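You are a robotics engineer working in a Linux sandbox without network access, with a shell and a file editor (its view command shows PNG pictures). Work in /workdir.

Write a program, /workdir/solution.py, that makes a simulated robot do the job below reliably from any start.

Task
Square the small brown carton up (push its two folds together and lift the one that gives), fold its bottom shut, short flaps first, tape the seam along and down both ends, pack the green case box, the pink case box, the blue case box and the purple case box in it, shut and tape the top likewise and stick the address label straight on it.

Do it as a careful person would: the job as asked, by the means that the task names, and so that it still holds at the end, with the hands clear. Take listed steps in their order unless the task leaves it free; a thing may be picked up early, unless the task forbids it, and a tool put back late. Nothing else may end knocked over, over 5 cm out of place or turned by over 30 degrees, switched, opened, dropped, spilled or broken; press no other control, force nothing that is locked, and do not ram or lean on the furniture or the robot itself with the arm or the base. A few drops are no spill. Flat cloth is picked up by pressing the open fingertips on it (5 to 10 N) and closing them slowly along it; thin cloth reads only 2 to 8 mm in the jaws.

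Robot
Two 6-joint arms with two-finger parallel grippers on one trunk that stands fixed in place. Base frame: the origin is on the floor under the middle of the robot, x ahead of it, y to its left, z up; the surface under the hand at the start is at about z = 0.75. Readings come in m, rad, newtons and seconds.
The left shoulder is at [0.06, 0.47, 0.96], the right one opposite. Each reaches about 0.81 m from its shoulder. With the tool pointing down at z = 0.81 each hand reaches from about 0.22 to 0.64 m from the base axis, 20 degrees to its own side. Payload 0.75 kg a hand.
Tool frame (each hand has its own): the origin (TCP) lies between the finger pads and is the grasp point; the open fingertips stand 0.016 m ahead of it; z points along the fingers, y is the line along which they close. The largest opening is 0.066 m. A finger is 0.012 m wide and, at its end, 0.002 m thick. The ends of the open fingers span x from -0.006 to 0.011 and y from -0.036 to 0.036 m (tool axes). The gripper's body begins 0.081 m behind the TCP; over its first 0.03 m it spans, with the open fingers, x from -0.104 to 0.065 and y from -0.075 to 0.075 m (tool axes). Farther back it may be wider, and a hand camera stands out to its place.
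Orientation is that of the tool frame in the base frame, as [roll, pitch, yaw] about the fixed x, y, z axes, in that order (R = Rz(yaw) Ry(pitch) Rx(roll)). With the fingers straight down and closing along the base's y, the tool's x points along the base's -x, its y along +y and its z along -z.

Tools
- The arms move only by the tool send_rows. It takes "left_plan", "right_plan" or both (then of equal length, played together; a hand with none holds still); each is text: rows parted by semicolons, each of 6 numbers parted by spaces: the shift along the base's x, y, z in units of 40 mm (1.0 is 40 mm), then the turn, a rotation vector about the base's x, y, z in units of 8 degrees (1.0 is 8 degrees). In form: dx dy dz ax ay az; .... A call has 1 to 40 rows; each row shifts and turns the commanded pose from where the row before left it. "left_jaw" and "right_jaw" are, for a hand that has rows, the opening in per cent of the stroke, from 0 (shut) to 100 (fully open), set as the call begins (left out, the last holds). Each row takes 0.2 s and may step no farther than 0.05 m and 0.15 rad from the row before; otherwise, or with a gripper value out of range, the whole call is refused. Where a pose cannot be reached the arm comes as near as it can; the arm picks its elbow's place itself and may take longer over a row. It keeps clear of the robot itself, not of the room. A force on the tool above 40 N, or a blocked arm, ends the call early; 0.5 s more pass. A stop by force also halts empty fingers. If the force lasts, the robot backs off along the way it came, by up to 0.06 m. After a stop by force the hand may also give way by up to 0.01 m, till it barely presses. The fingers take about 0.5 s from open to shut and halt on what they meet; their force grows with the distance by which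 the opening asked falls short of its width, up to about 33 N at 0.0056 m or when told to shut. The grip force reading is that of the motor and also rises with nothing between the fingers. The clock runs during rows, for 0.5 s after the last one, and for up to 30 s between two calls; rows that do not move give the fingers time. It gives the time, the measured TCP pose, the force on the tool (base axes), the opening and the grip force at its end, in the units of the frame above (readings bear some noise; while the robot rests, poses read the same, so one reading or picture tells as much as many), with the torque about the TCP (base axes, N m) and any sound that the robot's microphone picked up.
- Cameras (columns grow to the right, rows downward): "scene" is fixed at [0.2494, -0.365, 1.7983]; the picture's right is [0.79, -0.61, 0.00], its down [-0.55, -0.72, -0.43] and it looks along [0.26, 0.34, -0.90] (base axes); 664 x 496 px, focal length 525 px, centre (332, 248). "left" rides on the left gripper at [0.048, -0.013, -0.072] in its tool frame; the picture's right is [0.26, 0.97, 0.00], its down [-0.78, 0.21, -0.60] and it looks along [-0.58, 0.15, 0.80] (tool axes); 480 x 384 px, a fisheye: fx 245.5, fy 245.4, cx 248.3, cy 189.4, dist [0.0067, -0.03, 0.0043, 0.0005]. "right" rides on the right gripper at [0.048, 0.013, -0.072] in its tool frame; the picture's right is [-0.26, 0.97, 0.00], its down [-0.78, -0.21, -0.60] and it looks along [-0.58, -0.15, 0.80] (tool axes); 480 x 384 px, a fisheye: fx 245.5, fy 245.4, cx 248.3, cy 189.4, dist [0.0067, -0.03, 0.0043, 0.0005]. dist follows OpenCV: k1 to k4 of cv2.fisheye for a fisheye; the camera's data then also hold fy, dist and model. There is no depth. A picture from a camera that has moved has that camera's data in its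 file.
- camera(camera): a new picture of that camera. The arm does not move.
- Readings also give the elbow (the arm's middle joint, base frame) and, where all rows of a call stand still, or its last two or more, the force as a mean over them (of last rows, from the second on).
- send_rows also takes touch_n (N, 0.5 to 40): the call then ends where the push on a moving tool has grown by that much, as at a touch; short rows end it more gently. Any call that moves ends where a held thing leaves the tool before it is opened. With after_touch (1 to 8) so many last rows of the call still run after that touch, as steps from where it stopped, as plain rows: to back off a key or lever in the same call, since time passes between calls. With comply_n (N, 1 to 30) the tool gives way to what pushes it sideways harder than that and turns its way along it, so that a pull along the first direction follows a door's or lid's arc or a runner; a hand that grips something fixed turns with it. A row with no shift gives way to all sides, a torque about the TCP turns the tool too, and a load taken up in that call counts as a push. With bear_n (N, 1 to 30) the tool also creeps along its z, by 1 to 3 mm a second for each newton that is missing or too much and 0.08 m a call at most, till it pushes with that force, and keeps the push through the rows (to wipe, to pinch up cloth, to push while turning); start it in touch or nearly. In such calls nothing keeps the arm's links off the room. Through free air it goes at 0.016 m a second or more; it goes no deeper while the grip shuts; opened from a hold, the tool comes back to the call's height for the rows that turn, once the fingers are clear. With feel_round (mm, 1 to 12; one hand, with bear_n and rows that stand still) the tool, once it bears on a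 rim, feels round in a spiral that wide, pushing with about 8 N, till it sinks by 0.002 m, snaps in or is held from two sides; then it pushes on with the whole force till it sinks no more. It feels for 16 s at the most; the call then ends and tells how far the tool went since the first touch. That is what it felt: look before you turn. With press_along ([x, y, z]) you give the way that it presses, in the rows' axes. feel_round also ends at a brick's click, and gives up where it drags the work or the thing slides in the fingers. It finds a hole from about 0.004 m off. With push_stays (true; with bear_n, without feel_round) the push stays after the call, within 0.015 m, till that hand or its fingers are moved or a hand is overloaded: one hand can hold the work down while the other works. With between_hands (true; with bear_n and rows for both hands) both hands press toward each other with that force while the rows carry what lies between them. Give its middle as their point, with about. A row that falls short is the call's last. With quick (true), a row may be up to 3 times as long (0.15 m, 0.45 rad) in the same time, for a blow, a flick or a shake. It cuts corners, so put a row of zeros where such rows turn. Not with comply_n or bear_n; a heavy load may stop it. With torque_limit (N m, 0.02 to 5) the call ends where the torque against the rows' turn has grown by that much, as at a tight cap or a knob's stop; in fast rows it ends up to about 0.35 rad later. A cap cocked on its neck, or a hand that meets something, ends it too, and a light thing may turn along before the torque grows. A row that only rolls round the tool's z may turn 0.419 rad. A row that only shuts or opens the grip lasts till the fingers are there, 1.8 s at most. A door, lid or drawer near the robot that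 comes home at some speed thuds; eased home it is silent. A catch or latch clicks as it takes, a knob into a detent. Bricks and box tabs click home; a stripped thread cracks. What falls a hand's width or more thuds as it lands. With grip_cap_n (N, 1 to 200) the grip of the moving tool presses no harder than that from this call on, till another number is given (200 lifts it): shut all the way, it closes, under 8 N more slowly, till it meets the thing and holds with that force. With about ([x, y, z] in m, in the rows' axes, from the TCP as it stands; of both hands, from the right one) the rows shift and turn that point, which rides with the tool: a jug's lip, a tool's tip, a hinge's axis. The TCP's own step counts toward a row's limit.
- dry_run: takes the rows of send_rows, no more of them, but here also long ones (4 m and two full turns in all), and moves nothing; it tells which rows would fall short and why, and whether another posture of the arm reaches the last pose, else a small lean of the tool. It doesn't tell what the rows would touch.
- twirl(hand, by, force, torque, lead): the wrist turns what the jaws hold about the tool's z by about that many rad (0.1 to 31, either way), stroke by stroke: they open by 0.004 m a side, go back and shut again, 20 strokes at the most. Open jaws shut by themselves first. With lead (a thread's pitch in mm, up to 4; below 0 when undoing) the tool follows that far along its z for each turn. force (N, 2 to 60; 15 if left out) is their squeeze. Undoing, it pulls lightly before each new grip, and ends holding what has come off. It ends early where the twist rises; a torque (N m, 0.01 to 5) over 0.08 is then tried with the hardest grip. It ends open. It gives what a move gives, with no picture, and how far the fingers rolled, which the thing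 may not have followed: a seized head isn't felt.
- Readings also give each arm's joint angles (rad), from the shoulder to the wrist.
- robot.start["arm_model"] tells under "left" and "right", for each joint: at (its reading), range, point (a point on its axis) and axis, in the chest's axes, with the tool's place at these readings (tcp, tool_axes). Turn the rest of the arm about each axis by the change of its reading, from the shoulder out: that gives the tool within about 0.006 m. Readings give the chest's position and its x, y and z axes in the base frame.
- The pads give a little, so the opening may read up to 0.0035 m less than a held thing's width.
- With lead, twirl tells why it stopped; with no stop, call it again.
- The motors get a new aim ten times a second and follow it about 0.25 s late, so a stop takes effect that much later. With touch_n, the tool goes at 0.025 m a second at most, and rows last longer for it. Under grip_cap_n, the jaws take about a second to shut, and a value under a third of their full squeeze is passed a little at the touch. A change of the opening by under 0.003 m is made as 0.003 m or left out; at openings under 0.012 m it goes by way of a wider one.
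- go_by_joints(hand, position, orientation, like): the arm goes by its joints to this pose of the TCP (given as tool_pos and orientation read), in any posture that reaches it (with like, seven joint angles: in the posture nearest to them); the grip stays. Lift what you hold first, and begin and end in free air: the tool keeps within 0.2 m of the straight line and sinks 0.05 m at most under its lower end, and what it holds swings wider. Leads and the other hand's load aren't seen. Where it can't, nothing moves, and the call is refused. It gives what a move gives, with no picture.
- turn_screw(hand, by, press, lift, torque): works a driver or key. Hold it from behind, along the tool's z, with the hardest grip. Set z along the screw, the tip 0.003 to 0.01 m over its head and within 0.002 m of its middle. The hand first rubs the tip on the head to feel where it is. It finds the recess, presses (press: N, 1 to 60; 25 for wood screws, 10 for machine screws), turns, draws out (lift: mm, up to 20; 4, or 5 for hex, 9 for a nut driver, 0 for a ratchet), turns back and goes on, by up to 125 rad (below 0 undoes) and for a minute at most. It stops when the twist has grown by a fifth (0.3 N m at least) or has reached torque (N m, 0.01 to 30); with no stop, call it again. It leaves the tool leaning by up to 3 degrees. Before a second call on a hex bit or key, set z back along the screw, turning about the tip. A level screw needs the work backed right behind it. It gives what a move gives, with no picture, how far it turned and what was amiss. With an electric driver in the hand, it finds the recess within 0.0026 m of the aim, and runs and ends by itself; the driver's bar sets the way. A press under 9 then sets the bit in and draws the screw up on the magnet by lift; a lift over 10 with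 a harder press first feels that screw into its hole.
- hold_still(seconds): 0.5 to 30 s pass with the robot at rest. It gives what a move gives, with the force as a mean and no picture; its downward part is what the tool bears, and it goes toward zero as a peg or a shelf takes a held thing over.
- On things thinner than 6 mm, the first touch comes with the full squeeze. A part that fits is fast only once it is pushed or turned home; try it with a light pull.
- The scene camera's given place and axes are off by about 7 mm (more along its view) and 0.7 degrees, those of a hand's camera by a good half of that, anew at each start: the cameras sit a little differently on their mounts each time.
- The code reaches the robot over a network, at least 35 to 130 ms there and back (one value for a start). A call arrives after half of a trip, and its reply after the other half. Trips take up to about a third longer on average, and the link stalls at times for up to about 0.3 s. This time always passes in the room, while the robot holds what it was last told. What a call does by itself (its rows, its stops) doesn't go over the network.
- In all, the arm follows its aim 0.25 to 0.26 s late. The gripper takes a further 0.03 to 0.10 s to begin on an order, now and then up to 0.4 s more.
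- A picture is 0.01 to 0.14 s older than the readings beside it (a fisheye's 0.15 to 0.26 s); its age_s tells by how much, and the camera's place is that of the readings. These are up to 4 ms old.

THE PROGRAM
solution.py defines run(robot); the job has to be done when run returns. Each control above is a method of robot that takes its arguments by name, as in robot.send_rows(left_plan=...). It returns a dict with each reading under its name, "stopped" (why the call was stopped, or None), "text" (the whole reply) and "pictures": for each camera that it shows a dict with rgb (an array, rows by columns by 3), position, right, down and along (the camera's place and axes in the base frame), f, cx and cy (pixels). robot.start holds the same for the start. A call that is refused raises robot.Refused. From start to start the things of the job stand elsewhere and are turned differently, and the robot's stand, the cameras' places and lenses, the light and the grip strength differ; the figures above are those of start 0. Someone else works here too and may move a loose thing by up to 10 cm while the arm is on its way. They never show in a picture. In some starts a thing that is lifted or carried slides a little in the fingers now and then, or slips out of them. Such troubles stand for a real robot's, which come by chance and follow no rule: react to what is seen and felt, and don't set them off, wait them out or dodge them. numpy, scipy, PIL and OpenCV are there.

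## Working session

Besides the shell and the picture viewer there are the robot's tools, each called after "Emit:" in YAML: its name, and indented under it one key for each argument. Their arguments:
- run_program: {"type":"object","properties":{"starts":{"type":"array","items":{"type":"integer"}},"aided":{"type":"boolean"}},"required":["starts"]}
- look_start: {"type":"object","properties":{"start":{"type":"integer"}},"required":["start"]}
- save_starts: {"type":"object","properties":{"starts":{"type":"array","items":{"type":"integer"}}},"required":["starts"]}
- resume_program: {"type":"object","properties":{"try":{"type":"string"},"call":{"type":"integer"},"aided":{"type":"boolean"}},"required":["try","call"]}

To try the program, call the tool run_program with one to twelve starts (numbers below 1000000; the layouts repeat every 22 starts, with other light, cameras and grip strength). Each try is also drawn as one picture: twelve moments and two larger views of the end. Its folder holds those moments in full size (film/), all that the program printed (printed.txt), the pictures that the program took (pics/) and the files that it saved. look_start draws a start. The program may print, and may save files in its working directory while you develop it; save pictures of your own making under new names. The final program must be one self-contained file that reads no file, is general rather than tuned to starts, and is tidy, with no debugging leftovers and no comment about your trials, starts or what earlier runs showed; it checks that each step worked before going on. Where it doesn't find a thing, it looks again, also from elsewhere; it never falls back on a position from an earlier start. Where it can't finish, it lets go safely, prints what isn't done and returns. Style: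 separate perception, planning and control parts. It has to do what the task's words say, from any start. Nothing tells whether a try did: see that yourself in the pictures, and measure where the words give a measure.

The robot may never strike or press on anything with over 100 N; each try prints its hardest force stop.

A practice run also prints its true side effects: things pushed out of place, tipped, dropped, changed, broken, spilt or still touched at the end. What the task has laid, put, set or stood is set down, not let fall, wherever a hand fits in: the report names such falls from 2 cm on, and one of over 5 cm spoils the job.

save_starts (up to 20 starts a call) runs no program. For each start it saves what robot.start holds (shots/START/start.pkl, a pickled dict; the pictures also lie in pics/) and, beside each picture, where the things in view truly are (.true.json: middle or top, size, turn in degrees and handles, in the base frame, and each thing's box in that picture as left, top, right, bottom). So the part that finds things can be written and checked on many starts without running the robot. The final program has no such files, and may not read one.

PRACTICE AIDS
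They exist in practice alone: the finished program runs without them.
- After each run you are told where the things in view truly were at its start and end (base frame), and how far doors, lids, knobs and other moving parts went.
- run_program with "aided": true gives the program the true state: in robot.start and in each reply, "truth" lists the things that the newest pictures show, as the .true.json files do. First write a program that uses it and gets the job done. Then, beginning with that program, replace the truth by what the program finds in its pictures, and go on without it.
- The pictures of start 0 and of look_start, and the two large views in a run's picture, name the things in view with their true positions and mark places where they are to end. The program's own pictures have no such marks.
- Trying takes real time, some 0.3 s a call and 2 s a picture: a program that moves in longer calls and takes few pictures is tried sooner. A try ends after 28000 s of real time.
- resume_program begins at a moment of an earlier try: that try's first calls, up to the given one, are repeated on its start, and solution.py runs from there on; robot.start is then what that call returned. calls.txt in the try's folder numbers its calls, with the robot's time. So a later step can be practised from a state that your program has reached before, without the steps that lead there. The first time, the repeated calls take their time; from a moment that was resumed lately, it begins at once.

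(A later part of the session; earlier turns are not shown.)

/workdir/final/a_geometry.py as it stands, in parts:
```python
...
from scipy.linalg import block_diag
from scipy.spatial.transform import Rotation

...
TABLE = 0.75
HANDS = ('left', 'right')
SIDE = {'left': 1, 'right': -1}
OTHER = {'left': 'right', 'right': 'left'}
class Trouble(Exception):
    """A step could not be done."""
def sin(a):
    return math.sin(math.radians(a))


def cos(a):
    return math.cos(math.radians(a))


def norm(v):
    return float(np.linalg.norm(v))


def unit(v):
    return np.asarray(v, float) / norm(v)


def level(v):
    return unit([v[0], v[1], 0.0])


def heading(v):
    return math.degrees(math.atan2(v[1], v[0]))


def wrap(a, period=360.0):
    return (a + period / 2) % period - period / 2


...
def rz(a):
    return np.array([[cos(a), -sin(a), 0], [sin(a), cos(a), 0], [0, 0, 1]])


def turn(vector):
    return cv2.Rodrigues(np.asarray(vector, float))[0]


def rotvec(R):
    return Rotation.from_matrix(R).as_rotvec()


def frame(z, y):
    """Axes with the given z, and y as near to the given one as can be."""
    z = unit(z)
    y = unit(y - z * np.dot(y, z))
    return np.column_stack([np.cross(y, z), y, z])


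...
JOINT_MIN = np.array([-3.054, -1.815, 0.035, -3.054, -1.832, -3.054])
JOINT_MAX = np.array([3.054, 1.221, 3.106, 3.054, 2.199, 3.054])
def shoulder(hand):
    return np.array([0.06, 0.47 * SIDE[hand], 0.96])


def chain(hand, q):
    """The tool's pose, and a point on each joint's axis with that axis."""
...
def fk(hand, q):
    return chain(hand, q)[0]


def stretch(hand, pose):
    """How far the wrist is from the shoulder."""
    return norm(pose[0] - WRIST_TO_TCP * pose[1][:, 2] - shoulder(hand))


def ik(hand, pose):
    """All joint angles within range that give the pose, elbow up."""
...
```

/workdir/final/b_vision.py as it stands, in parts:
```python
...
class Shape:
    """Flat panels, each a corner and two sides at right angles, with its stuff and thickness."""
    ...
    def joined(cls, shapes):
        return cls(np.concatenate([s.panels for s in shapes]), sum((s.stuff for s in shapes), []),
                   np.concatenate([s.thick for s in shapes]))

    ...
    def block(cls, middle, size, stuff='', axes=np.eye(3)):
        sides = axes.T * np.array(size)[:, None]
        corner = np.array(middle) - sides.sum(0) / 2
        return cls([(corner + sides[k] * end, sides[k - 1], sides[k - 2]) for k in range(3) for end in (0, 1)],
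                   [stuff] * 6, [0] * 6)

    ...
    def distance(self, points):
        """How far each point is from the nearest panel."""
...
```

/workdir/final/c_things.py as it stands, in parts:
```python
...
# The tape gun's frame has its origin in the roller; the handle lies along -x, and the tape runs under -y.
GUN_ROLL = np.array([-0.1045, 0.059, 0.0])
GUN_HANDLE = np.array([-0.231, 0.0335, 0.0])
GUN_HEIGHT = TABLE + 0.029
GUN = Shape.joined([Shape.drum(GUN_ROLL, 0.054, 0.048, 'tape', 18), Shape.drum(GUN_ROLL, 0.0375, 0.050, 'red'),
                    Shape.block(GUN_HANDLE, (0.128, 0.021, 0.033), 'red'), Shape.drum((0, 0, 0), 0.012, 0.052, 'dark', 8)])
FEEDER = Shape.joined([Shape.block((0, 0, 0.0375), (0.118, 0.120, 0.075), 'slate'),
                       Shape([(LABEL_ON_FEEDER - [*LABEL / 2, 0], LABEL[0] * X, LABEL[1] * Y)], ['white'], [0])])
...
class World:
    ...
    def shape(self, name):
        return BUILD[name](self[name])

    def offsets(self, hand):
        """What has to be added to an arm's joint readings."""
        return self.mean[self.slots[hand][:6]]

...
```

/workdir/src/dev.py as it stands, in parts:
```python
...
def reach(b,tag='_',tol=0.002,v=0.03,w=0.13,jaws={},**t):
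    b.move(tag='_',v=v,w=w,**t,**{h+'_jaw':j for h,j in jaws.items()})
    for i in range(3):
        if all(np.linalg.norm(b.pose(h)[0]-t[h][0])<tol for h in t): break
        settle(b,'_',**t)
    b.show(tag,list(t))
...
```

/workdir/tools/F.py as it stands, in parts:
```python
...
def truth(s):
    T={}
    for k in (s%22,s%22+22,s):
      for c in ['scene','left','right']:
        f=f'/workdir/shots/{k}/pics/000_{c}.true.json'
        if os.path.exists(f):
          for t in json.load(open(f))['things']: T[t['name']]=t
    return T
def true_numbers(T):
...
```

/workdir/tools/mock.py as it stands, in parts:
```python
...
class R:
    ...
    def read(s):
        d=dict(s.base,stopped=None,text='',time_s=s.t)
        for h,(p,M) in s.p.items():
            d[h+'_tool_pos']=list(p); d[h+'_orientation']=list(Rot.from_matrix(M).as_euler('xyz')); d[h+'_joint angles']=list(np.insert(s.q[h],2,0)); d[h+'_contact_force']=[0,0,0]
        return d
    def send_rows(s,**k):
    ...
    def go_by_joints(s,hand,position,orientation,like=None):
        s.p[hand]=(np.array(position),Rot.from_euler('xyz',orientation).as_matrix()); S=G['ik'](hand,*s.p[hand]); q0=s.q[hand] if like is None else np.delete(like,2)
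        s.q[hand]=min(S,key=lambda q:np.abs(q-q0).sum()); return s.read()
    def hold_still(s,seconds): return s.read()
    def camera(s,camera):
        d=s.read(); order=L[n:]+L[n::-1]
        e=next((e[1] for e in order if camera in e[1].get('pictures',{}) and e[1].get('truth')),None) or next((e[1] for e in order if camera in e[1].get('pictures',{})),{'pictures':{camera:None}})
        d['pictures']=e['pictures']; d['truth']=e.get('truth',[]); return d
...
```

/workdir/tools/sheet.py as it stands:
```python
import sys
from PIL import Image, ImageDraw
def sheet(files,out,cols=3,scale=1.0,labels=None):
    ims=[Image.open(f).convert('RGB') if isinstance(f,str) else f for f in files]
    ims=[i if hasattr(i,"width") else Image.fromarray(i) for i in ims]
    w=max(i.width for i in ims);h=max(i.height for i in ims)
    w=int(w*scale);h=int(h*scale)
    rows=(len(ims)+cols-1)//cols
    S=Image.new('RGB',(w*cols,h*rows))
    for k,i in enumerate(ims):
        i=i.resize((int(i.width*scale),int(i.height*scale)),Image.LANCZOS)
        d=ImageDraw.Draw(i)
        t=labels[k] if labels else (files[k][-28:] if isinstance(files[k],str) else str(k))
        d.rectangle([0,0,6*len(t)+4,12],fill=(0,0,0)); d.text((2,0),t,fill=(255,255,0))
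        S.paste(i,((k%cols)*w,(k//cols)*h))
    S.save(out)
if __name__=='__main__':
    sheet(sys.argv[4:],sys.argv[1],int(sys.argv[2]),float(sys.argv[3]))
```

```bash
cd /workdir; python3 - <<'E'
s=open('final/c_things.py').read()
s=s.replace("Shape.block((0, 0, 0.0375), (0.118, 0.120, 0.075), 'slate')","Shape.block((0.0045, 0, 0.0368), (0.107, 0.118, 0.0736), 'slate')")
s=s.replace("[-0.1045, 0.059, 0.0]","[-0.105, 0.0595, 0.0]").replace("[-0.231, 0.0335, 0.0]","[-0.230, 0.034, 0.0]").replace("(0.128, 0.021, 0.033), 'red')","(0.127, 0.019, 0.029), 'red')").replace("GUN_ROLL, 0.0375,","GUN_ROLL, 0.038,").replace("0.012, 0.052, 'dark'","0.0115, 0.052, 'dark'")
open('final/c_things.py','w').write(s)
E
cat > final/d_planning.py <<'E'
# ======================================================================================
# Planning: hand poses, and ways that keep clear of the room
# ======================================================================================

TIP = 0.016
WIDE = 0.066
FURNITURE = Shape.joined([Shape.block((0.02, 0, 0.73), (0.30, 1.6, 0.20)), Shape.block((0.90, -0.2, 0.88), (0.24, 1.0, 0.27)),
                          Shape.block((0.4, -1.0, 1.2), (1.2, 0.1, 1.0)), Shape.block((-0.1, 0, 1.3), (0.2, 0.2, 1.0))])
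GUN_BALLS = np.array([[*GUN_ROLL + rz(a) @ X * 0.03, 0.033] for a in range(0, 360, 60)]
                     + [[x, 0.034, 0, 0.018] for x in np.arange(-0.28, -0.16, 0.025)]
                     + [[x, y, z, 0.014] for x, y in ((0, 0), (-0.012, 0.02), (-0.04, 0.015)) for z in (-0.015, 0.015)])
BOX_BALLS = np.array([[x, y, 0, 0.022] for x in (-0.033, 0, 0.033) for y in (-0.011, 0.011)])


def hand_balls(hand, opening):
    """The hand as balls (x, y, z, radius) in the tool's frame."""
    balls = [(x, y, -0.085, 0.016) for x in (-0.01, 0.01) for y in np.linspace(-0.06, 0.06, 7)]
    balls += [(0, 0, z, 0.036) for z in (-0.125, -0.16, -0.20)]
    balls += [(0.047, -0.013 * SIDE[hand], -0.083, 0.019), (-0.05, 0, -0.118, 0.02)]
    balls += [(-0.085, y, -0.122, 0.026) for y in (-0.008, 0.008)]
    for back in (0.002, 0.011, 0.022, 0.035, 0.050, 0.068):
        radius = 0.001 + 0.19 * back
        balls += [(x * (0.006 + 0.285 * back - radius), y * (opening / 2 + radius), TIP - back, radius)
                  for x in (-1, 1) for y in (-1, 1)]
    return np.array(balls)


def placed_balls(balls, pose):
    return np.column_stack([pose[0] + balls[:, :3] @ pose[1].T, balls[:, 3]])


def arm_balls(hand, q, balls):
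    """The hand's balls at these joint angles, and seven more along the forearm and the upper arm."""
    pose, points, _ = chain(hand, q)
    base, elbow, wrist = points[1:4]
    links = [[*elbow + (wrist - elbow) * share, 0.032] for share in (0.82, 0.62, 0.42, 0.2)]
    links += [[*base + (elbow - base) * share, 0.05] for share in (1.0, 0.7, 0.4)]
    return np.vstack([placed_balls(balls, pose), links])


def gaps(balls, others):
    """How far each ball is from the nearest of the others."""
    return (cdist(balls[:, :3], others[:, :3]) - others[:, 3]).min(1) - balls[:, 3]


class Room:
    """What an arm, with these balls for its hand and load, has to keep clear of."""

    def __init__(self, hand, balls, shapes, other_arm=None, table=True):
        self.hand, self.balls, self.other_arm, self.table = hand, balls, other_arm, table
        self.shape = Shape.joined([FURNITURE, *shapes])

    def clearance(self, q):
        balls = arm_balls(self.hand, q, self.balls)
        least = (self.shape.distance(balls[:, :3]) - balls[:, 3]).min()
        outer = balls[:len(self.balls)][np.hypot(self.balls[:, 0], self.balls[:, 1]) > 0.045]
        least = min(least, gaps(outer, balls[-7:]).min() + 0.015)
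        if self.table:
            least = min(least, (balls[:, 2] - balls[:, 3]).min() - TABLE)
        if self.other_arm is not None:
            least = min(least, gaps(balls, self.other_arm).min() - 0.008)
        return least


def with_tip(tip, axes, across=0.0):
    """The pose that has its fingertip there; `across` picks a point off the middle, along the tool's y."""
    return np.array(tip) - axes @ [0, across, TIP], axes


def tip_of(pose):
    return pose[0] + pose[1][:, 2] * TIP


def shifted(pose, by):
    return (pose[0] + by, *pose[1:])


def pointing(way, pitch, roll=0):
    """Axes of a hand that points along a level direction, pitched down; unrolled, its jaws close level."""
    return frame(way * cos(pitch) - Z * sin(pitch), np.cross(Z, way)) @ rz(roll)


def between(a, b, share):
    return a[0] + (b[0] - a[0]) * share, turn(rotvec(b[1] @ a[1].T) * share) @ a[1]


def nearest(hand, pose, q):
    """The joint angles for a pose that lie nearest to q, or None."""
    return min(ik(hand, pose[:2]), key=lambda found: np.abs(found - q).sum(), default=None)


def strain(hand, q):
    """From 0 up: how near joint angles come to their limits, to a straight wrist and to full reach."""
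    to_limit = min((q - JOINT_MIN).min(), (JOINT_MAX - q).min())
    return (max(0, 1 - to_limit / 0.3) ** 2 + max(0, 1 - abs(q[4]) / 0.4) ** 2
            + max(0, (stretch(hand, fk(hand, q)) - 0.54) / 0.06) ** 2)


def postures(hand, poses):
    """Every run of joint angles that follows the poses without a jump."""
    dense = [poses[0][:2]]
    for a, b in zip(poses, poses[1:]):
        count = math.ceil(max(norm(b[0] - a[0]) / 0.04, norm(rotvec(b[1] @ a[1].T)) / 0.25, 1e-3))
        dense += [between(a, b, (k + 1) / count) for k in range(count)]
    for first in ik(hand, dense[0]):
        run = [first]
        for pose in dense[1:]:
            q = nearest(hand, pose, run[-1])
            if q is None or np.abs(q - run[-1]).max() > 0.9:
                break
            run.append(q)
        else:
            yield run


def choose(room, options, now, least=0.004, roomy=0.02):
    """Of (cost, poses) options, the best that the arm can follow in the clear: its poses and first joint angles."""
    hand = room.hand
    runs = [(cost + 2 * max(strain(hand, q) for q in run) + 0.06 * np.abs(run[0] - now).sum(), run, poses)
            for cost, poses in options for run in postures(hand, poses)]
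    best, result = np.inf, None
    for cost, run, poses in sorted(runs, key=lambda r: r[0]):
        if cost >= best:
            break
        clearance = min(room.clearance(q) for q in run)
        cost += 2 * max(0, 1 - (clearance - least) / roomy) ** 2
        if clearance >= least and cost < best:
            best, result = cost, (poses, run[0])
    if result is None:
        raise Trouble(f'the {hand} hand has no room for the next move')
    return result


def free_way(room, start, goal, margin=0.025):
    """Joint angles to pass on the way from start to goal. Near either end less than the margin will do."""
    hand, rng = room.hand, np.random.default_rng(0)
    ends = [(fk(hand, q), min(margin, room.clearance(q))) for q in (start, goal)]

    def clear(a, b):
        count = math.ceil(max((np.abs(b - a) * [6, 6, 5, 2, 2, 1.5]).max() / 0.2, 1))
        for q in np.linspace(a, b, count + 1)[rng.permutation(count + 1)]:
            at = fk(hand, q)[0]
            if room.clearance(q) < min([margin] + [c + 0.2 * norm(at - pose[0]) for pose, c in ends]) - 0.002:
                return False
        return True

    stops = [start, goal]
    for (pose, _), q in zip(ends, (start, goal)):
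        for back, up in ((0, 0.07), (0.06, 0), (0.05, 0.14), (0.12, 0.04)):
            stops.append(nearest(hand, shifted(pose, Z * up - pose[1][:, 2] * back), q))
    stops = [q for q in stops if q is not None]
    for extra in (0, 25, 60):
        for _ in range(extra):
            q = start + (goal - start) * rng.random() + rng.normal(size=6) * [0.35, 0.35, 0.35, 0.3, 0.4, 0.3]
            q = np.clip(q - [0, 0.25, 0.1, 0, 0, 0], JOINT_MIN + 0.1, JOINT_MAX - 0.1)
            if room.clearance(q) > margin and stretch(hand, fk(hand, q)) < 0.58:
                stops.append(q)
        length = cdist(stops, stops, 'minkowski', w=[4, 4, 3, 1, 1, 0.4])
        queue, done = [(length[0, 1], 0.0, (0,))], set()
        while queue:
            _, gone, way = heapq.heappop(queue)
            if way[-1] in done or (len(way) > 1 and not clear(stops[way[-2]], stops[way[-1]])):
                continue
            if way[-1] == 1:
                return [stops[i] for i in way[1:]]
            done.add(way[-1])
            for i in set(range(len(stops))) - done:
                further = gone + length[way[-1], i] + 0.1
                heapq.heappush(queue, (further + length[i, 1], further, way + (i,)))
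    raise Trouble(f'the {hand} arm finds no free way')


def looking(hand, target, distance, bearing, elevation, roll=0):
    """The pose from which the hand's camera sees the target clear of the fingers, from that bearing."""
    sight = unit([-0.33, 0.09 * SIDE[hand], 0.94])
    towards = pointing(-rz(bearing) @ X, elevation, roll)
    axes = towards @ frame(sight, Y).T
    return target - towards[:, 2] * distance - axes @ [0.048, -0.013 * SIDE[hand], -0.072], axes


E
cat > final/e_control.py <<'E'
# ======================================================================================
# Control: soft joints with sag and friction, and the cameras
# ======================================================================================

ROW_TIME = 0.2
STIFFNESS = np.array([170, 200, 350, 70, 300, 20.0])
SAG = np.array([0, 3.9, 1.5, 15, 7, 0]) * 1e-3
PLAY = np.array([2.2, 10, 6.8, 2.2, 4, 2.2]) * 1e-3
PLAY_UNDER_LOAD = np.array([0, 1.25, 0, 0, 0, 0]) * 1e-3


class Halt(Trouble):
    """The robot ended a move early."""


class Arm:
    """One arm: its true joint angles as wanted and as read, and the pose that the robot aims at."""

    def __init__(self, hand, world):
        self.hand, self.world = hand, world
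        self.reading = self.goal = self.aim = self.anchor = None
        self.push, self.side = np.zeros(3), np.ones(6)
        self.opening = self.gap = WIDE
        self.load = None

    @property
    def joints(self):
        return self.reading + self.world.offsets(self.hand)

    @property
    def pose(self):
        return fk(self.hand, self.joints)

    @property
    def wanted(self):
        return fk(self.hand, self.goal)

    def balls(self, opening=None):
        balls = hand_balls(self.hand, self.gap if opening is None else opening)
        return balls if self.load is None else np.vstack([balls, placed_balls(self.load.balls, self.load.pose)])

    def rest_here(self):
        """After a stop the robot aims at the pose that it reads."""
        self.goal = self.anchor = self.joints
        self.aim, self.push = fk(self.hand, self.reading), np.zeros(3)

    def aim_for(self, q, push):
        """The pose to command so that the arm gets to q and pushes with that force there."""
        (at, axes), points, joint_axes = chain(self.hand, q)

        def torque(place, force):
            return (np.cross(joint_axes, place - points) * force).sum(1)

        elbow, wrist = points[2:4]
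        weight = (torque(0.3 * points[1] + 0.7 * elbow, -7.8 * Z) * (np.arange(6) < 2)
                  + torque((elbow + wrist) / 2, -7.4 * Z) * (np.arange(6) < 3)
                  + torque(wrist + axes @ [-0.008, 0, 0.085], -7.4 * Z))
        target = q + torque(at, push) / STIFFNESS
        if self.load is not None:
            target += torque(at + axes @ self.load.middle, self.load.weight * Z) / STIFFNESS
        moved = (target - self.anchor) * self.side
        self.side = np.where(moved < -0.0015, -self.side, self.side)
        self.anchor = np.where((moved > 0) | (moved < -0.0015), target, self.anchor)
        lead = self.side * (PLAY + PLAY_UNDER_LOAD * np.abs(weight)) - SAG * weight
        return fk(self.hand, target + lead - self.world.offsets(self.hand))

    def leg(self, step, speed, spin):
        """For a step, given as joint angles or as (place, axes[, push]): its count of rows, and its points."""
        start, pose, pushed = self.goal, self.wanted, self.push
        straight = isinstance(step, tuple)
        end = step[:2] if straight else fk(self.hand, step)
        push = np.array(step[2], float) if straight and len(step) > 2 else np.zeros(3)
        far, angle = norm(end[0] - pose[0]), norm(rotvec(end[1] @ pose[1].T))
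        if not straight:
            change = np.abs(step - start)
            far, angle = max(far, change[:3].max() * 0.4), max(angle, change.max())

        def point(share):
            q = nearest(self.hand, between(pose, end, share), self.goal) if straight else start + (step - start) * share
            if q is None or np.abs(q - self.goal).max() > 1.0:
                raise Trouble(f'the {self.hand} arm cannot follow its way')
            self.goal, self.push = q, pushed + (push - pushed) * share
            return self.aim_for(q, self.push)

        time = max(far / speed, math.degrees(angle) / spin, norm(push - pushed) / 25)
        return max(1, math.ceil(time / ROW_TIME - 1e-6)), point


class Load:
    """A held thing: its pose in the tool's frame, the balls that wrap it, and its weight."""

    def __init__(self, pose, balls, weight):
        self.pose, self.balls, self.weight = pose, balls, weight

    @property
    def middle(self):
        return self.pose[0] + self.pose[1] @ self.balls[:, :3].mean(0)


class Body:
    """Both arms and the cameras."""

    def __init__(self, robot, world):
        self.robot, self.world = robot, world
        self.arms = {hand: Arm(hand, world) for hand in HANDS}
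        self.heard, self.adrift = '', set(HANDS)
        self._read(robot.start)
        for arm in self.arms.values():
            arm.rest_here()

    def _read(self, reply):
        for hand, arm in self.arms.items():
            arm.reading = np.delete(np.array(reply[f'{hand}_joint angles'], float), 2)
            arm.gap = reply[f'{hand}_finger_gap']
        self.heard += str(reply.get('heard') or '')

    def _send(self, aims, openings, options):
        """Sends each hand through its list of commanded poses."""
        rows, last = {hand: [] for hand in aims}, {hand: self.arms[hand].aim for hand in aims}
        for poses in zip(*aims.values()):
            steps = {hand: np.r_[(p - last[hand][0]) / 0.04, rotvec(R @ last[hand][1].T) / math.radians(8)]
                     for hand, (p, R) in zip(aims, poses)}
            parts = math.ceil(max(max(norm(s[:3]) / 1.2, norm(s[3:]) / 1.04, 1e-3) for s in steps.values()))
            for hand, pose in zip(aims, poses):
                rows[hand] += [' '.join(f'{v:.5f}' for v in steps[hand] / parts)] * parts
                last[hand] = pose
        for hand, opening in openings.items():
            self.arms[hand].opening = opening
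            options = {**options, f'{hand}_jaw': min(100.0, 100 * opening / WIDE)}
        for first in range(0, max(map(len, rows.values())), 40):
            reply = self.robot.send_rows(**{f'{h}_plan': '; '.join(r[first:first + 40]) for h, r in rows.items()}, **options)
            self._read(reply)
            if reply['stopped']:
                for hand in aims:
                    self.arms[hand].rest_here()
                    self.adrift.add(hand)
                raise Halt(reply['stopped'])
        for hand in aims:
            self.arms[hand].aim = last[hand]

    def move(self, speed=0.06, spin=30, jaws=None, rest=0, grip=None, **ways):
        """Takes the hands through their steps together. `jaws` are openings; `rest` is a time at the end."""
        ways = {hand: way if isinstance(way, list) else [way] for hand, way in ways.items()}
        arms = [self.arms[hand] for hand in HANDS if hand in ways or hand in (jaws or {})]
        before = [(arm.goal, arm.push, arm.side, arm.anchor) for arm in arms]
        aims = {arm.hand: [] for arm in arms}
        try:
            for k in range(max(map(len, ways.values()), default=0)):
                legs = {hand: self.arms[hand].leg(way[k], speed, spin) for hand, way in ways.items() if k < len(way)}
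                count = max(rows for rows, _ in legs.values())
                for arm, share in itertools.product(arms, np.arange(1, count + 1) / count):
                    aims[arm.hand].append(legs[arm.hand][1](share) if arm.hand in legs else (aims[arm.hand] or [arm.aim])[-1])
        except Trouble:
            for arm, state in zip(arms, before):
                arm.goal, arm.push, arm.side, arm.anchor = state
            raise
        for arm in arms:
            aims[arm.hand] += (aims[arm.hand] or [arm.aim])[-1:] * max(round(rest / ROW_TIME), not ways)
        self._send(aims, jaws or {}, {} if grip is None else {'grip_cap_n': grip})

    def settle(self, *hands, within=0.0015, tries=3):
        """In free air: takes out what the hands are still off their wanted poses."""
        for _ in range(tries):
            aims = {}
            for arm in (self.arms[hand] for hand in hands):
                (at, axes), (want_at, want_axes) = arm.pose, arm.wanted
                if norm(tip_of(arm.pose) - tip_of(arm.wanted)) > within or norm(rotvec(axes @ want_axes.T)) > 0.015:
                    short = arm.goal - arm.joints
                    arm.side = np.where(np.abs(short) > 0.003, np.sign(short), arm.side)
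                    arm.aim = (arm.aim[0] + 0.8 * (at - want_at), arm.aim[1] @ turn(0.8 * rotvec(want_axes.T @ axes)))
                    aims[arm.hand] = [arm.aim_for(arm.goal, arm.push)]
            if not aims:
                return
            self._send(aims, {}, {})

    def room(self, hand, without=(), opening=None, table=True):
        """The room as the hand finds it now, but for the named things or the other arm."""
        other = self.arms[OTHER[hand]]
        shapes = [self.world.shape(name) for name in self.world.things if name not in without]
        other_arm = None if other.hand in without else arm_balls(other.hand, other.joints, other.balls())
        return Room(hand, self.arms[hand].balls(opening), shapes, other_arm, table)

    def _rejoin(self, hand):
        """Has the robot take up the arm's present pose as its aim, so that the aim is known again."""
        arm = self.arms[hand]
        place, axes = arm.aim
        try:
            reply = self.robot.go_by_joints(hand=hand, position=place.tolist(), like=np.insert(arm.reading, 2, 0).tolist(),
                                            orientation=Rotation.from_matrix(axes).as_euler('xyz').tolist())
        except self.robot.Refused:
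            return
        self._read(reply)
        if reply['stopped']:
            arm.rest_here()
        else:
            self.adrift.discard(hand)

    def travel(self, hand, goal, opening=None, speed=0.16, spin=36):
        """Takes a hand through free air to those joint angles."""
        arm = self.arms[hand]
        room = self.room(hand, opening=max(arm.gap, opening or 0))
        way = free_way(room, arm.goal, goal)
        if hand in self.adrift and room.clearance(arm.joints) > 0.03:
            self._rejoin(hand)
        self.move(speed, spin, None if opening is None else {hand: opening}, **{hand: way})
        if np.abs(arm.joints - goal).max() > 0.25:
            arm.rest_here()
            raise Trouble(f'the {hand} arm did not get where it was sent')

    def wait(self, seconds):
        self._read(self.robot.hold_still(seconds=seconds))

    def view(self, camera):
        picture = self.robot.camera(camera=camera)['pictures'][camera]
        return self.world.view(camera, picture, self.arms[camera].reading if camera in HANDS else None)


E
sed -i 's/^from scipy.spatial.transform/from scipy.spatial.distance import cdist\nfrom scipy.spatial.transform/' final/a_geometry.py
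python3 - <<'E'
import pickle
L=pickle.load(open('/workdir/runs/013_start1/log.pkl','rb'))
for l in L[1:8]: print(l[0],list(l[1].keys()))
print(L[1][1]['text'][:900])
E
cat runs/055_start1/calls.txt | head -5; cat tools/mock.py | head -60
```

```text
_ ['stopped', 'text', 'time_s', 'left_tool_pos', 'left_orientation', 'left_contact_force', 'left_moment', 'left_finger_gap', 'left_finger_force', 'left_joint angles', 'left_elbow', 'right_tool_pos', 'right_orientation', 'right_contact_force', 'right_moment', 'right_finger_gap', 'right_finger_force', 'right_joint angles', 'right_elbow', "left joints allow a turn about the tool's z of", "right joints allow a turn about the tool's z of", 'chest position', 'chest axes', 'truth', 'pictures']
_ ['stopped', 'text', 'time_s', 'left_tool_pos', 'left_orientation', 'left_contact_force', 'left_moment', 'left_finger_gap', 'left_finger_force', 'left_joint angles', 'left_elbow', 'right_tool_pos', 'right_orientation', 'right_contact_force', 'right_moment', 'right_finger_gap', 'right_finger_force', 'right_joint angles', 'right_elbow', "left joints allow a turn about the tool's z of", "right joints allow a turn about the tool's z of", 'chest position', 'chest axes', 'truth', 'pictures']
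_ ['stopped', 'text', 'time_s', 'left_tool_pos', 'left_orientation', 'left_contact_force', 'left_moment', 'left_finger_gap', 'left_finger_force', 'left_joint angles', 'left_elbow', 'right_tool_pos', 'right_orientation', 'right_contact_force', 'right_moment', 'right_finger_gap', 'right_finger_force', 'right_joint angles', 'right_elbow', "left joints allow a turn about the tool's z of", "right joints allow a turn about the tool's z of", 'chest position', 'chest axes', 'truth', 'pictures']
 ['stopped', 'text', 'taken', 'truth', 'pictures']
 ['stopped', 'text', 'taken', 'truth', 'pictures']
_ ['stopped', 'text', 'time_s', 'left_tool_pos', 'left_orientation', 'left_contact_force', 'left_moment', 'left_finger_gap', 'left_finger_force', 'left_joint angles', 'left_elbow', 'right_tool_pos', 'right_orientation', 'right_contact_force', 'right_moment', 'right_finger_gap', 'right_finger_force', 'right_joint angles', 'right_elbow', "left joints allow a turn about the tool's z of", "right joints allow a turn about the tool's z of", 'chest position', 'chest axes', 'truth', 'pictures']
_ ['stopped', 'text', 'time_s', 'left_tool_pos', 'left_orientation', 'left_contact_force', 'left_moment', 'left_finger_gap', 'left_finger_force', 'left_joint angles', 'left_elbow', 'right_tool_pos', 'right_orientation', 'right_contact_force', 'right_moment', 'right_finger_gap', 'right_finger_force', 'right_joint angles', 'right_elbow', "left joints allow a turn about the tool's z of", "right joints allow a turn about the tool's z of", 'chest position', 'chest axes', 'truth', 'pictures']
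time_s: 4.4
left_tool_pos: [0.5058, 0.1468, 0.9723]
left_orientation: [2.894, -1.047, -0.914]
left_contact_force: [2.8, -0.6, 2.4]
left_moment: [-0.02, 0.05, -0.26]
left_finger_gap: 0.0659
left_finger_force: 0.1
left_joint angles: [0.398, 0.342, 0.0, 1.766, 1.408, 0.689, 1.457]
left_elbow: [0.205, 0.4089, 1.2231]
right_tool_pos: [0.5047, -0.2309, 1.0266]
right_orientation: [2.974, -0.942, 2.01]
right_contact_force: [1.4, 0.3, 3.8]
right_moment: [-0.08, 0.08, 0.17]
right_finger_gap: 0.0659
right_finger_force: 0.0
right_joint angles: [0.166, 0.49, 0.0, 1.26, 0.951, 1.52, 1.262]
right_elbow: [0.251, -0.438, 1.1958]
left joints allow a turn about the tool's z of: [4.538, -1.571]
right joints allow a turn about the tool's z of: [1.745, -4.189]
chest position: [0.0, 0.0001, 0.9601]
chest axes: [[1.0, 0.0, 0.0], [0.0, 1.0, 0.0], [0.0, 0.0, 1.0]]
1 1.3 s go_by_joints
2 2.5 s go_by_joints
3 3.3 s send_rows
4 4.0 s send_rows
5 4.8 s send_rows
"""kinematic stand-in: python3 tools/mock.py RUN LOGINDEX  (runs solution.py; truth and pictures are frozen from that log entry on)"""
import sys,pickle,glob,os,numpy as np
from scipy.spatial.transform import Rotation as Rot
G={}; exec(open('/workdir/src/base.py').read(),G)
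L=pickle.load(open(glob.glob('/workdir/runs/%s*/log.pkl'%sys.argv[1])[0],'rb')); n=int(sys.argv[2]); n%=len(L)
class Refused(Exception): pass
class R:
    Refused=Refused
    def __init__(s):
        s.base=dict(next(e[1] for e in L[n::-1] if 'left_tool_pos' in e[1]))
        s.p={h:(np.array(s.base[h+'_tool_pos']),Rot.from_euler('xyz',s.base[h+'_orientation']).as_matrix()) for h in G['SIDE']}
        s.q={h:np.delete(np.array(s.base[h+'_joint angles']),2) for h in s.p}; s.t=0; s.start=s.read(); s.start['pictures']=L[0][1].get('pictures',{})
    def read(s):
        d=dict(s.base,stopped=None,text='',time_s=s.t)
        for h,(p,M) in s.p.items():
            d[h+'_tool_pos']=list(p); d[h+'_orientation']=list(Rot.from_matrix(M).as_euler('xyz')); d[h+'_joint angles']=list(np.insert(s.q[h],2,0)); d[h+'_contact_force']=[0,0,0]
        return d
    def send_rows(s,**k):
        for h in s.p:
            if h+'_plan' not in k: continue
            rows=[np.array(r.split(),float) for r in k[h+'_plan'].split(';')]; assert len(rows)<=40; bad=0
            for r in rows:
                d=r[:3]*.04; w=np.radians(r[3:]*8); assert np.linalg.norm(d)<=.05 and np.linalg.norm(w)<=.15,(d,w)
                s.p[h]=(s.p[h][0]+d,Rot.from_rotvec(w).as_matrix()@s.p[h][1]); S=G['ik'](h,*s.p[h])
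                if S:
                    q=min(S,key=lambda q:np.abs(q-s.q[h]).sum())
                    if np.abs(q-s.q[h]).max()>0.6: print('   !! jump',h,np.degrees(s.q[h]).astype(int),np.degrees(q).astype(int))
                    s.q[h]=q
                else: bad+=1
            if bad: print('   !! out of reach',h,bad,'of',len(rows),np.degrees(s.q[h]).astype(int))
        s.t+=.2*len(rows)+.5; return s.read()
    def go_by_joints(s,hand,position,orientation,like=None):
        s.p[hand]=(np.array(position),Rot.from_euler('xyz',orientation).as_matrix()); S=G['ik'](hand,*s.p[hand]); q0=s.q[hand] if like is None else np.delete(like,2)
        s.q[hand]=min(S,key=lambda q:np.abs(q-q0).sum()); return s.read()
    def hold_still(s,seconds): return s.read()
    def camera(s,camera):
        d=s.read(); order=L[n:]+L[n::-1]
        e=next((e[1] for e in order if camera in e[1].get('pictures',{}) and e[1].get('truth')),None) or next((e[1] for e in order if camera in e[1].get('pictures',{})),{'pictures':{camera:None}})
        d['pictures']=e['pictures']; d['truth']=e.get('truth',[]); return d
os.makedirs('/tmp/mock',exist_ok=True); os.chdir('/tmp/mock')
import runpy; runpy.run_path('/workdir/solution.py')['run'](R())
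```

```bash
cd /workdir; python3 - <<'E'
exec(open('tools/F.py').read())
for s in range(22):
    N=true_numbers(truth(s)); f=lambda n:'%4.0f %4.0f %3.0f'%(*N[n][:2]*1e3,N[n][3]) if n in N else '?'
    o=''
    for c in COLOURS:
        d={h:norm((N[c][:3]-shoulder(h))[:2]) for h in HANDS}; h=min(d,key=d.get)
        o+=' | %3.0f %4.0f %s%.2f %2.0f'%(*N[c][:2]*1e3,h[0],d[h],abs(wrap(heading(N[c][:3]-shoulder(h))-N[c][3],180)))
    print('%2d'%s,'C',f('carton'),'F',f('feeder'),'G',f('gun'),o)
E
```

```text
 0 C  495 -141  -2 F  680  106  14 G ?  | 535  256 l0.52 84 | 374  186 l0.42 47 | 501  141 l0.55 51 | 690 -155 r0.70  1
 1 C  480 -170   0 F  651  160   0 G  644 -541   5  | 346  102 l0.47 11 | 376  240 l0.39 26 | 487  139 l0.54 52 | 692 -273 r0.66 80
 2 C  445 -136 -17 F  673  168  30 G ?  | 392  154 l0.46 38 | 309  292 l0.31 82 | 506  171 l0.54 83 | 628 -281 r0.60 49
 3 C  432 -154  -3 F  677  251  17 G ?  | 385  203 l0.42 43 | 504  169 l0.54 56 | 620   96 l0.67 83 | 657 -251 r0.64 66
 4 C  434 -358   7 F  636   47  12 G  594 -691   5  | 354 -101 r0.47 48 | 322   63 l0.48 32 | 494   13 l0.63 14 | 634 -129 r0.67 53
 5 C  416 -141  -1 F  649  226   6 G ?  | 323  170 l0.40 32 | 305  282 l0.31 54 | 470  200 l0.49 75 | 638  110 l0.68 29
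 6 C  480 -120   0 F  651  210   0 G ?  | 347  157 l0.42 47 | 393  293 l0.38 11 | 502  210 l0.51 57 | 699 -167 r0.71 46
 7 C  445  -76 -13 F  656  238 -23 G  644 -441   5  | 406  201 l0.44 59 | 347  336 l0.32 27 | 530  302 l0.50 70 | 649 -229 r0.64 81
 8 C  455 -102 -17 F  625  218  21 G ?  | 451  189 l0.48 33 | 299  241 l0.33 49 | 458  324 l0.42 45 | 654 -245 r0.64 45
 9 C  422 -138  -2 F  666  203  31 G  594 -491   5  | 452  158 l0.50 19 | 320  205 l0.37 67 | 462  270 l0.45 29 | 609 -240 r0.60 78
10 C  483 -131  -8 F  632  200  19 G  644 -491   5  | 376  189 l0.42 15 | 411  342 l0.37 42 | 493  157 l0.53 41 | 672 -129 r0.70 46
11 C  463 -159  18 F  633  118 -24 G ?  | 424  127 l0.50 61 | 428  249 l0.43 38 | 560  272 l0.54 48 | 692 -267 r0.66 75
12 C  454 -137 -10 F  679  160 -14 G  594 -491   5  | 321  163 l0.40 24 | 347  341 l0.31 40 | 507  170 l0.54 88 | 644 -156 r0.66 46
13 C  439 -164  15 F  675   91 -15 G ?  | 511  144 l0.56 72 | 373  130 l0.46 25 | 533  284 l0.51 21 | 701 -221 r0.69 64
14 C  405 -164   5 F  697  125 -20 G ?  | 372  122 l0.47 40 | 373  234 l0.39 80 | 524  132 l0.57 50 | 609 -181 r0.62 64
15 C  419 -123   5 F  669  137  32 G ?  | 324  158 l0.41  9 | 325  305 l0.31 17 | 479  199 l0.50 26 | 632 -219 r0.62 82
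16 C  460 -258   0 F  651  110   0 G ?  | 390   63 l0.52 53 | 453  234 l0.46  9 | 534   54 l0.63 42 | 717 -238 r0.70 82
17 C  417 -184  -5 F  618  187 -28 G  644 -541   5  | 477   99 l0.56 37 | 351   94 l0.48 39 | 623  -92 r0.68 74 | 674 -346 r0.63 28
18 C  415 -136   1 F  678  144  27 G ?  | 315  153 l0.41  8 | 319  289 l0.32 32 | 426  177 l0.47 62 | 669 -143 r0.69 72
19 C  430 -320   0 F  601   10   0 G ?  | 637 -144 r0.66 48 | 326   17 l0.53 61 | 474   44 l0.59 72 | 651 -359 r0.60 14
20 C  437 -272   7 F  589   89  28 G ?  | 603  -73 r0.67 60 | 295   65 l0.47 29 | 377    7 l0.56 39 | 615 -221 r0.61 57
21 C  436 -132  -2 F  650  210 -10 G ?  | 419  154 l0.48 29 | 450  256 l0.44 61 | 645   72 l0.71  2 | 649 -115 r0.69 61
```

```bash
cd /workdir; awk '/^def run/,0' runs/016_start1/solution.py; cat runs/016_start1/printed.txt | cut -c1-170 | head -30;  awk '/^def run/,0' runs/017_start1/solution.py | head -24; cat runs/017_start1/printed.txt | cut -c1-190 | head -14; cat runs/019_start1/printed.txt | cut -c1-190
```

```text
def run(robot):
    b=Bot(robot)
    for ax,ll,lr,h in [('x',22,24,4.5),('y',30,24,4.5),('y',30,24,2),('y',30,24,6.5),('y',30,5,1),('x',22,5,1),('y',30,30,3.5),('y',24,24,4.5),('y',30,24,4.5)]:
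        b.take(robot.camera(camera='scene')); t=b.truth['small brown carton inside']; C=rz(D(t['yaw']+90)); o=np.array(t['top'])+C@[0.045,0,0]; o[2]=0.75
        P=lambda x,y,z:o+C@np.array([x,y,z]); Y=C[:,1]
        z=[0.18,-math.sin(D(ll)),-math.cos(D(ll))]
        RL=C@(frame(z,x=[0,1,0]) if ax=='x' else frame(z,y=[0,1,0]))
        RR=C@frame([0,math.sin(D(lr)),-math.cos(D(lr))],x=[0,-1,0])
        yl=0.129 if ax=='x' else 0.125
        b.move(left=at(P(0,yl,0.05),RL),right=at(P(0,-0.302,0.05),RR),left_jaw=0,right_jaw=0,v=0.03,w=0.13,tag='_')
        reach(b,'_',left=at(P(0,yl,0.014),RL),right=at(P(0,-0.302,0.014),RR),v=0.015)
        shift(b,'_',[0,0,-19],[0,0,-18],n=5)
        z0={k:b.pose(k)[0][2] for k in SIDE}; tl=(b.pose('left')[0],RL)
        zz=[]
        for i in range(9):
            e=z0['right']+h/1e3-b.pose('right')[0][2]
            if e<0.0005: break
            shift(b,'_',None,[0,0,7 if i==0 else max(e*1e3*0.8,1)],n=1); zz.append(round((b.pose('right')[0][2]-z0['right'])*1e3,1))
        c0=b.cmd['right'][0].copy(); trr=(b.pose('right')[0]+Y*(0.415-np.linalg.norm(tipof(b,'left')-tipof(b,'right')))*-1,RR); dzc=c0[2]-trr[0][2]
        def sq(F,lift,n=4):
            b.move(left=pushing(b,'left',tl,-Y*F+[0,0,-9]),right=pushing(b,'right',(trr[0]+[0,0,lift],RR),Y*F),n=n,tag='_')
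            d=tipof(b,'left')-tipof(b,'right'); return np.linalg.norm(d)
        d0=sq(4,dzc*0.5); dz=[(b.pose(k)[0][2]-z0[k])*1e3 for k in SIDE]; d0=sq(9,dzc*0.5)
        o1='%s %d,%d,%.1f %s dz %.1f %.1f d %.1f:'%(ax,ll,lr,h,zz,*dz,d0*1e3)
        for F in (9,12,15,18,21,25):
            d=sq(F,0.035); o1+=' %d>%.1f'%(F,(d0-d)*1e3)
            if d0-d>0.005: break
        print(o1,'dzL %.1f'%((b.pose('left')[0][2]-z0['left'])*1e3)); b.show('end'); wall(b)
        sq(2,0.0,6)
        shift(b,'_',[0,0,8],-Y*25,n=4); shift(b,'_',[0,0,60],[0,0,60],n=3)
    b.save()
x 22,24,4.5 [np.float64(0.0), np.float64(0.4), np.float64(0.3), np.float64(0.5), np.float64(3.9), np.float64(4.1)] dz 0.0 3.6 d 413.2: 9>-0.4 12>-0.2 15>-0.2 18>1.8 21>2.
end    #21 t24 | L 474 50 762 e(23 29 2) r(1 1 2) F(1 22 9) g0.0 | R 466 -372 800 e(-3 -25 -9) r(-1 2 -1) F(4 -17 -2) g0.0 
   th [12.5] C None None None in [0.437, -0.077, 0.839] -92.0 
y 30,24,4.5 [np.float64(0.1), np.float64(0.2), np.float64(0.2), np.float64(0.0), np.float64(0.3), np.float64(3.6), np.float64(5.1)] dz -1.8 4.7 d 409.3: 9>4.6 12>8.4 dzL 
end    #43 t47 | L 474 45 763 e(4 6 5) r(-1 -1 1) F(-3 6 7) g0.0 | R 461 -369 799 e(-9 -3 -9) r(0 3 0) F(5 -1 -4) g0.0 
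   th [2.0] C None None None in [0.438, -0.08, 0.838] -90.0 
y 30,24,2.0 [np.float64(0.1), np.float64(0.3), np.float64(0.1), np.float64(0.2), np.float64(0.4), np.float64(0.5), np.float64(0.5), np.float64(0.3), np.float64(0.4)] dz -
end    #70 t74 | L 477 49 763 e(22 26 3) r(0 -2 1) F(3 17 12) g0.0 | R 471 -371 795 e(-2 -24 -10) r(-1 2 -1) F(9 -16 -3) g0.0 
   th [10.7] C None None None in [0.434, -0.075, 0.839] -91.0 
y 30,24,6.5 [np.float64(0.1), np.float64(0.3), np.float64(0.2), np.float64(1.1), np.float64(5.2), np.float64(6.5)] dz 1.0 7.0 d 408.7: 9>3.1 12>6.1 dzL 0.8
end    #91 t95 | L 472 52 764 e(10 8 12) r(-1 -2 0) F(1 4 11) g0.0 | R 460 -363 801 e(-6 -2 -8) r(1 3 0) F(4 0 -4) g0.0 
   th [2.0] C None None None in [0.434, -0.072, 0.839] -91.0 
y 30,5,1.0 [np.float64(0.1), np.float64(0.2), np.float64(0.2), np.float64(0.3), np.float64(0.3), np.float64(0.3), np.float64(0.3), np.float64(0.5), np.float64(0.5)] dz 0.
end    #118 t123 | L 474 58 763 e(22 27 3) r(0 -2 1) F(0 20 9) g0.0 | R 460 -358 793 e(-4 -24 -12) r(-1 3 -1) F(1 -18 -4) g0.0 
   th [11.1] C None None None in [0.432, -0.065, 0.839] -92.0 
x 22,5,1.0 [np.float64(0.1), np.float64(0.1), np.float64(0.2), np.float64(0.2), np.float64(0.2), np.float64(0.3), np.float64(0.4), np.float64(0.4), np.float64(0.4)] dz 0.
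end    #144 t152 | L 480 70 763 e(23 32 3) r(1 1 2) F(6 18 8) g0.0 | R 461 -349 793 e(-4 -28 -13) r(-2 3 -1) F(-4 -20 -2) g0.0 
   th [11.5] C None None None in [0.438, -0.056, 0.839] -93.0 
y 30,30,3.5 [np.float64(0.2), np.float64(0.2), np.float64(0.3), np.float64(0.4), np.float64(0.4), np.float64(0.3), np.float64(0.7), np.float64(2.2), np.float64(4.6)] dz -
end    #168 t178 | L 477 67 763 e(6 7 5) r(-1 -1 0) F(8 -2 6) g0.0 | R 465 -346 795 e(-8 -1 -12) r(1 3 0) F(3 0 -4) g0.0 
   th [2.0] C None None None in [0.439, -0.057, 0.838] -90.0 
y 24,24,4.5 [np.float64(0.1), np.float64(0.2), np.float64(0.2), np.float64(0.3), np.float64(0.7), np.float64(3.8), np.float64(3.9), np.float64(5.1)] dz 0.0 4.4 d 410.5: 9
end    #194 t204 | L 478 74 760 e(23 28 2) r(0 -1 2) F(5 17 7) g0.0 | R 471 -346 798 e(-2 -24 -12) r(-1 3 -1) F(2 -18 -3) g0.0 
   th [11.6] C None None None in [0.436, -0.051, 0.839] -90.0 
y 30,24,4.5 [np.float64(0.2), np.float64(0.3), np.float64(0.4), np.float64(0.6), np.float64(0.7), np.float64(3.0), np.float64(4.9)] dz -8.1 1.8 d 406.6: 9>0.1 12>0.8 15>1
end    #219 t230 | L 454 73 764 e(7 18 -4) r(0 0 1) F(4 8 0) g0.0 | R 467 -341 796 e(-4 -14 -12) r(-1 3 -1) F(8 -11 -4) g0.0 
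   th [2.1] C None None None in [0.477, -0.04, 0.849] -89.0 
def run(robot):
    b=Bot(robot)
    t=b.truth['small brown carton inside']; C=rz(D(t['yaw']+90)); o=np.array(t['top'])+C@[0.045,0,0]; o[2]=0.75
    P=lambda x,y,z:o+C@np.array([x,y,z]); Y=C[:,1]; Z=np.array([0,0,1.])
    RL=lambda l:C@frame([0.18,-math.sin(D(l)),-math.cos(D(l))],x=[0,1,0])
    RR=lambda l:C@frame([0,math.sin(D(l)),-math.cos(D(l))],x=[0,-1,0])
    b.move(left=at(P(0,0.131,0.05),RL(24)),right=at(P(0,-0.302,0.05),RR(5)),left_jaw=0,right_jaw=0,v=0.03,w=0.13,tag='_')
    reach(b,'_',left=at(P(0,0.131,0.014),RL(24)),right=at(P(0,-0.302,0.014),RR(5)),v=0.015)
    shift(b,'_',[0,0,-19],[0,0,-15],n=5)
    tl=b.pose('left')[0]; z0=b.pose('right')[0][2]
    def R_(th,lean,sh=0,u=0.012):
        return at(P(0,-0.12-sh-0.17*math.cos(D(th))+0.003,0.007+0.17*math.sin(D(th))),RR(lean),(-0.006-u*0.287,0,0.016-u))
    def L_(sh,lean=24,dz=0): return at(tl+RL(24)[:,2]*0.016-Y*sh+Z*dz,RL(lean))
    def go(th,F,lean=5,sh=0,down=0,dl=9,ll=24,dz=0,n=4,tag=None):
        b.move(left=pushing(b,'left',L_(sh,ll,dz),-Y*F-Z*dl),right=pushing(b,'right',R_(th,lean,sh),Y*F-Z*down),n=n,tag=tag or '_')
    go(2,4); go(2,10); go(14,12); go(14,18); go(14,22,tag='open'); wall(b)
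    go(25,14); go(38,9,dl=4,tag='38'); wall(b)
    go(45,7,0,0.05,dl=-4,dz=0.004,n=8); go(55,6,-8,0.11,dl=-4,dz=0.004,ll=30,n=8,tag='55'); wall(b)
    go(65,5,-18,0.11,down=2,dl=0,ll=35,n=6); go(74,4,-25,0.11,down=6,dl=0,ll=38,n=6,tag='74'); wall(b)
    shift(b,'_',Y*25+Z*15,None,n=4); shift(b,'_',Y*60+Z*60,None,n=4); wall(b)
    b.move(left=([0.35,0.3,1.05],DOWN),v=0.04,tag='_')
    for th in (90,105,120,135,150):
        b.move(right=[pushing(b,'right',R_(a,-25,0.11),Y*3-Z*7) for a in (th-8,th)],n=4,tag='%d'%th); wall(b)
    b.cam('right')
open   #11 t15 | L 470 50 763 e(19 22 4) r(0 1 1) F(4 15 8) g0.0 | R 469 -370 793 e(-7 -23 -11) r(-1 4 -1) F(1 -14 -3) g0.0 
   th [2.0] C None None None in [0.437, -0.071, 0.847] -90.0 
38     #14 t18 | L 470 50 763 e(5 7 2) r(0 1 0) F(4 1 5) g0.0 | R 474 -346 854 e(-3 -13 -13) r(-1 3 -1) F(-2 -8 -4) g0.0 
   th [33.1] C None None None in [0.437, -0.078, 0.839] -90.0 
55     #17 t22 | L 475 -52 772 e(5 16 -10) r(2 2 0) F(-13 21 2) g0.0 | R 476 -414 895 e(-3 -5 -7) r(0 3 0) F(0 -4 -2) g0.0 
   th [53.5] C None None None in [0.44, -0.186, 0.845] -90.0 
74     #20 t26 | L 466 -59 760 e(-4 1 -3) r(0 2 -1) F(10 -10 2) g0.0 | R 475 -365 926 e(-1 -6 5) r(1 1 -1) F(-10 -8 0) g0.0 
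   th [71.3] C None None None in [0.436, -0.19, 0.841] -90.0 
   th [19.4] C None None None in [0.432, -0.163, 0.838] -90.0 
90     #26 t35 | R 475 -317 929 e(-2 -3 3) r(1 1 0) F(-10 -6 -2) g0.0 
   th [19.4] C None None None in [0.432, -0.163, 0.838] -90.0 
105    #28 t38 | R 473 -273 923 e(-3 -2 3) r(1 1 0) F(-12 -9 -2) g0.0 
   th [19.4] C None None None in [0.432, -0.163, 0.838] -90.0 
120    #30 t40 | R 475 -232 904 e(-1 -2 2) r(0 2 0) F(-12 -11 -1) g0.0 
78     #1 t28 | L 467 -62 762 e(-3 0 4) r(0 1 -2) F(3 -1 4) g0.0 | R 479 -355 929 e(0 -9 11) r(0 1 -1) F(-12 -10 7) g0.0 
   th [74.3] C None None None in [0.44, -0.188, 0.842] -90.0 
88     #3 t30 | R 479 -328 935 e(3 -11 26) r(1 -1 -1) F(-11 -10 21) g0.0 
   th [83.8] C None None None in [0.441, -0.189, 0.842] -90.0 
   th [82.3] C None None None in [0.441, -0.186, 0.838] -90.0 
105    #10 t39 | R 478 -265 932 e(2 2 25) r(1 -1 0) F(-11 -5 19) g0.0 
   th [103.1] C None None None in [0.441, -0.185, 0.838] -90.0 
120    #12 t42 | R 475 -227 896 e(-1 -1 7) r(1 1 0) F(-11 -10 2) g0.0 
   th [129.2] C None None None in [0.439, -0.213, 0.838] -90.0 
135    #14 t44 | R 484 -204 884 e(8 -13 23) r(0 -1 -2) F(-11 -17 17) g0.0 
   th [135.0] C None None None in [0.439, -0.204, 0.838] -90.0 
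  STOP stopped in row 8 (right hand): the force on the tool passed its limit at 40 N (the readings are from after the stop); the commanded pose is now the measured one
150    #16 t46 | R 491 -184 885 e(0 0 0) r(0 0 0) F(15 14 7) g0.7 
   th [135.0] C None None None in [0.444, -0.183, 0.838] -90.0 
135    #19 t48 | R 481 -197 873 e(0 -2 -10) r(-1 1 0) F(15 14 1) g0.0 
   th [135.0] C None None None in [0.443, -0.183, 0.838] -90.0 
120    #21 t50 | R 481 -230 900 e(0 0 -10) r(-1 1 0) F(13 12 0) g0.0 
   th [120.7] C None None None in [0.443, -0.183, 0.838] -90.0 
105    #23 t52 | R 481 -272 918 e(0 0 -9) r(0 1 0) F(13 10 0) g0.0 
   th [105.0] C None None None in [0.443, -0.183, 0.838] -90.0 
70     #25 t54 | R 482 -373 915 e(1 2 -6) r(0 1 -1) F(12 6 0) g0.0 
   th [89.6] C None None None in [0.443, -0.183, 0.838] -90.0 
   th [89.6] C None None None in [0.443, -0.183, 0.838] -90.0 
   th [89.6] C None None None in [0.443, -0.183, 0.838] -90.0 
```

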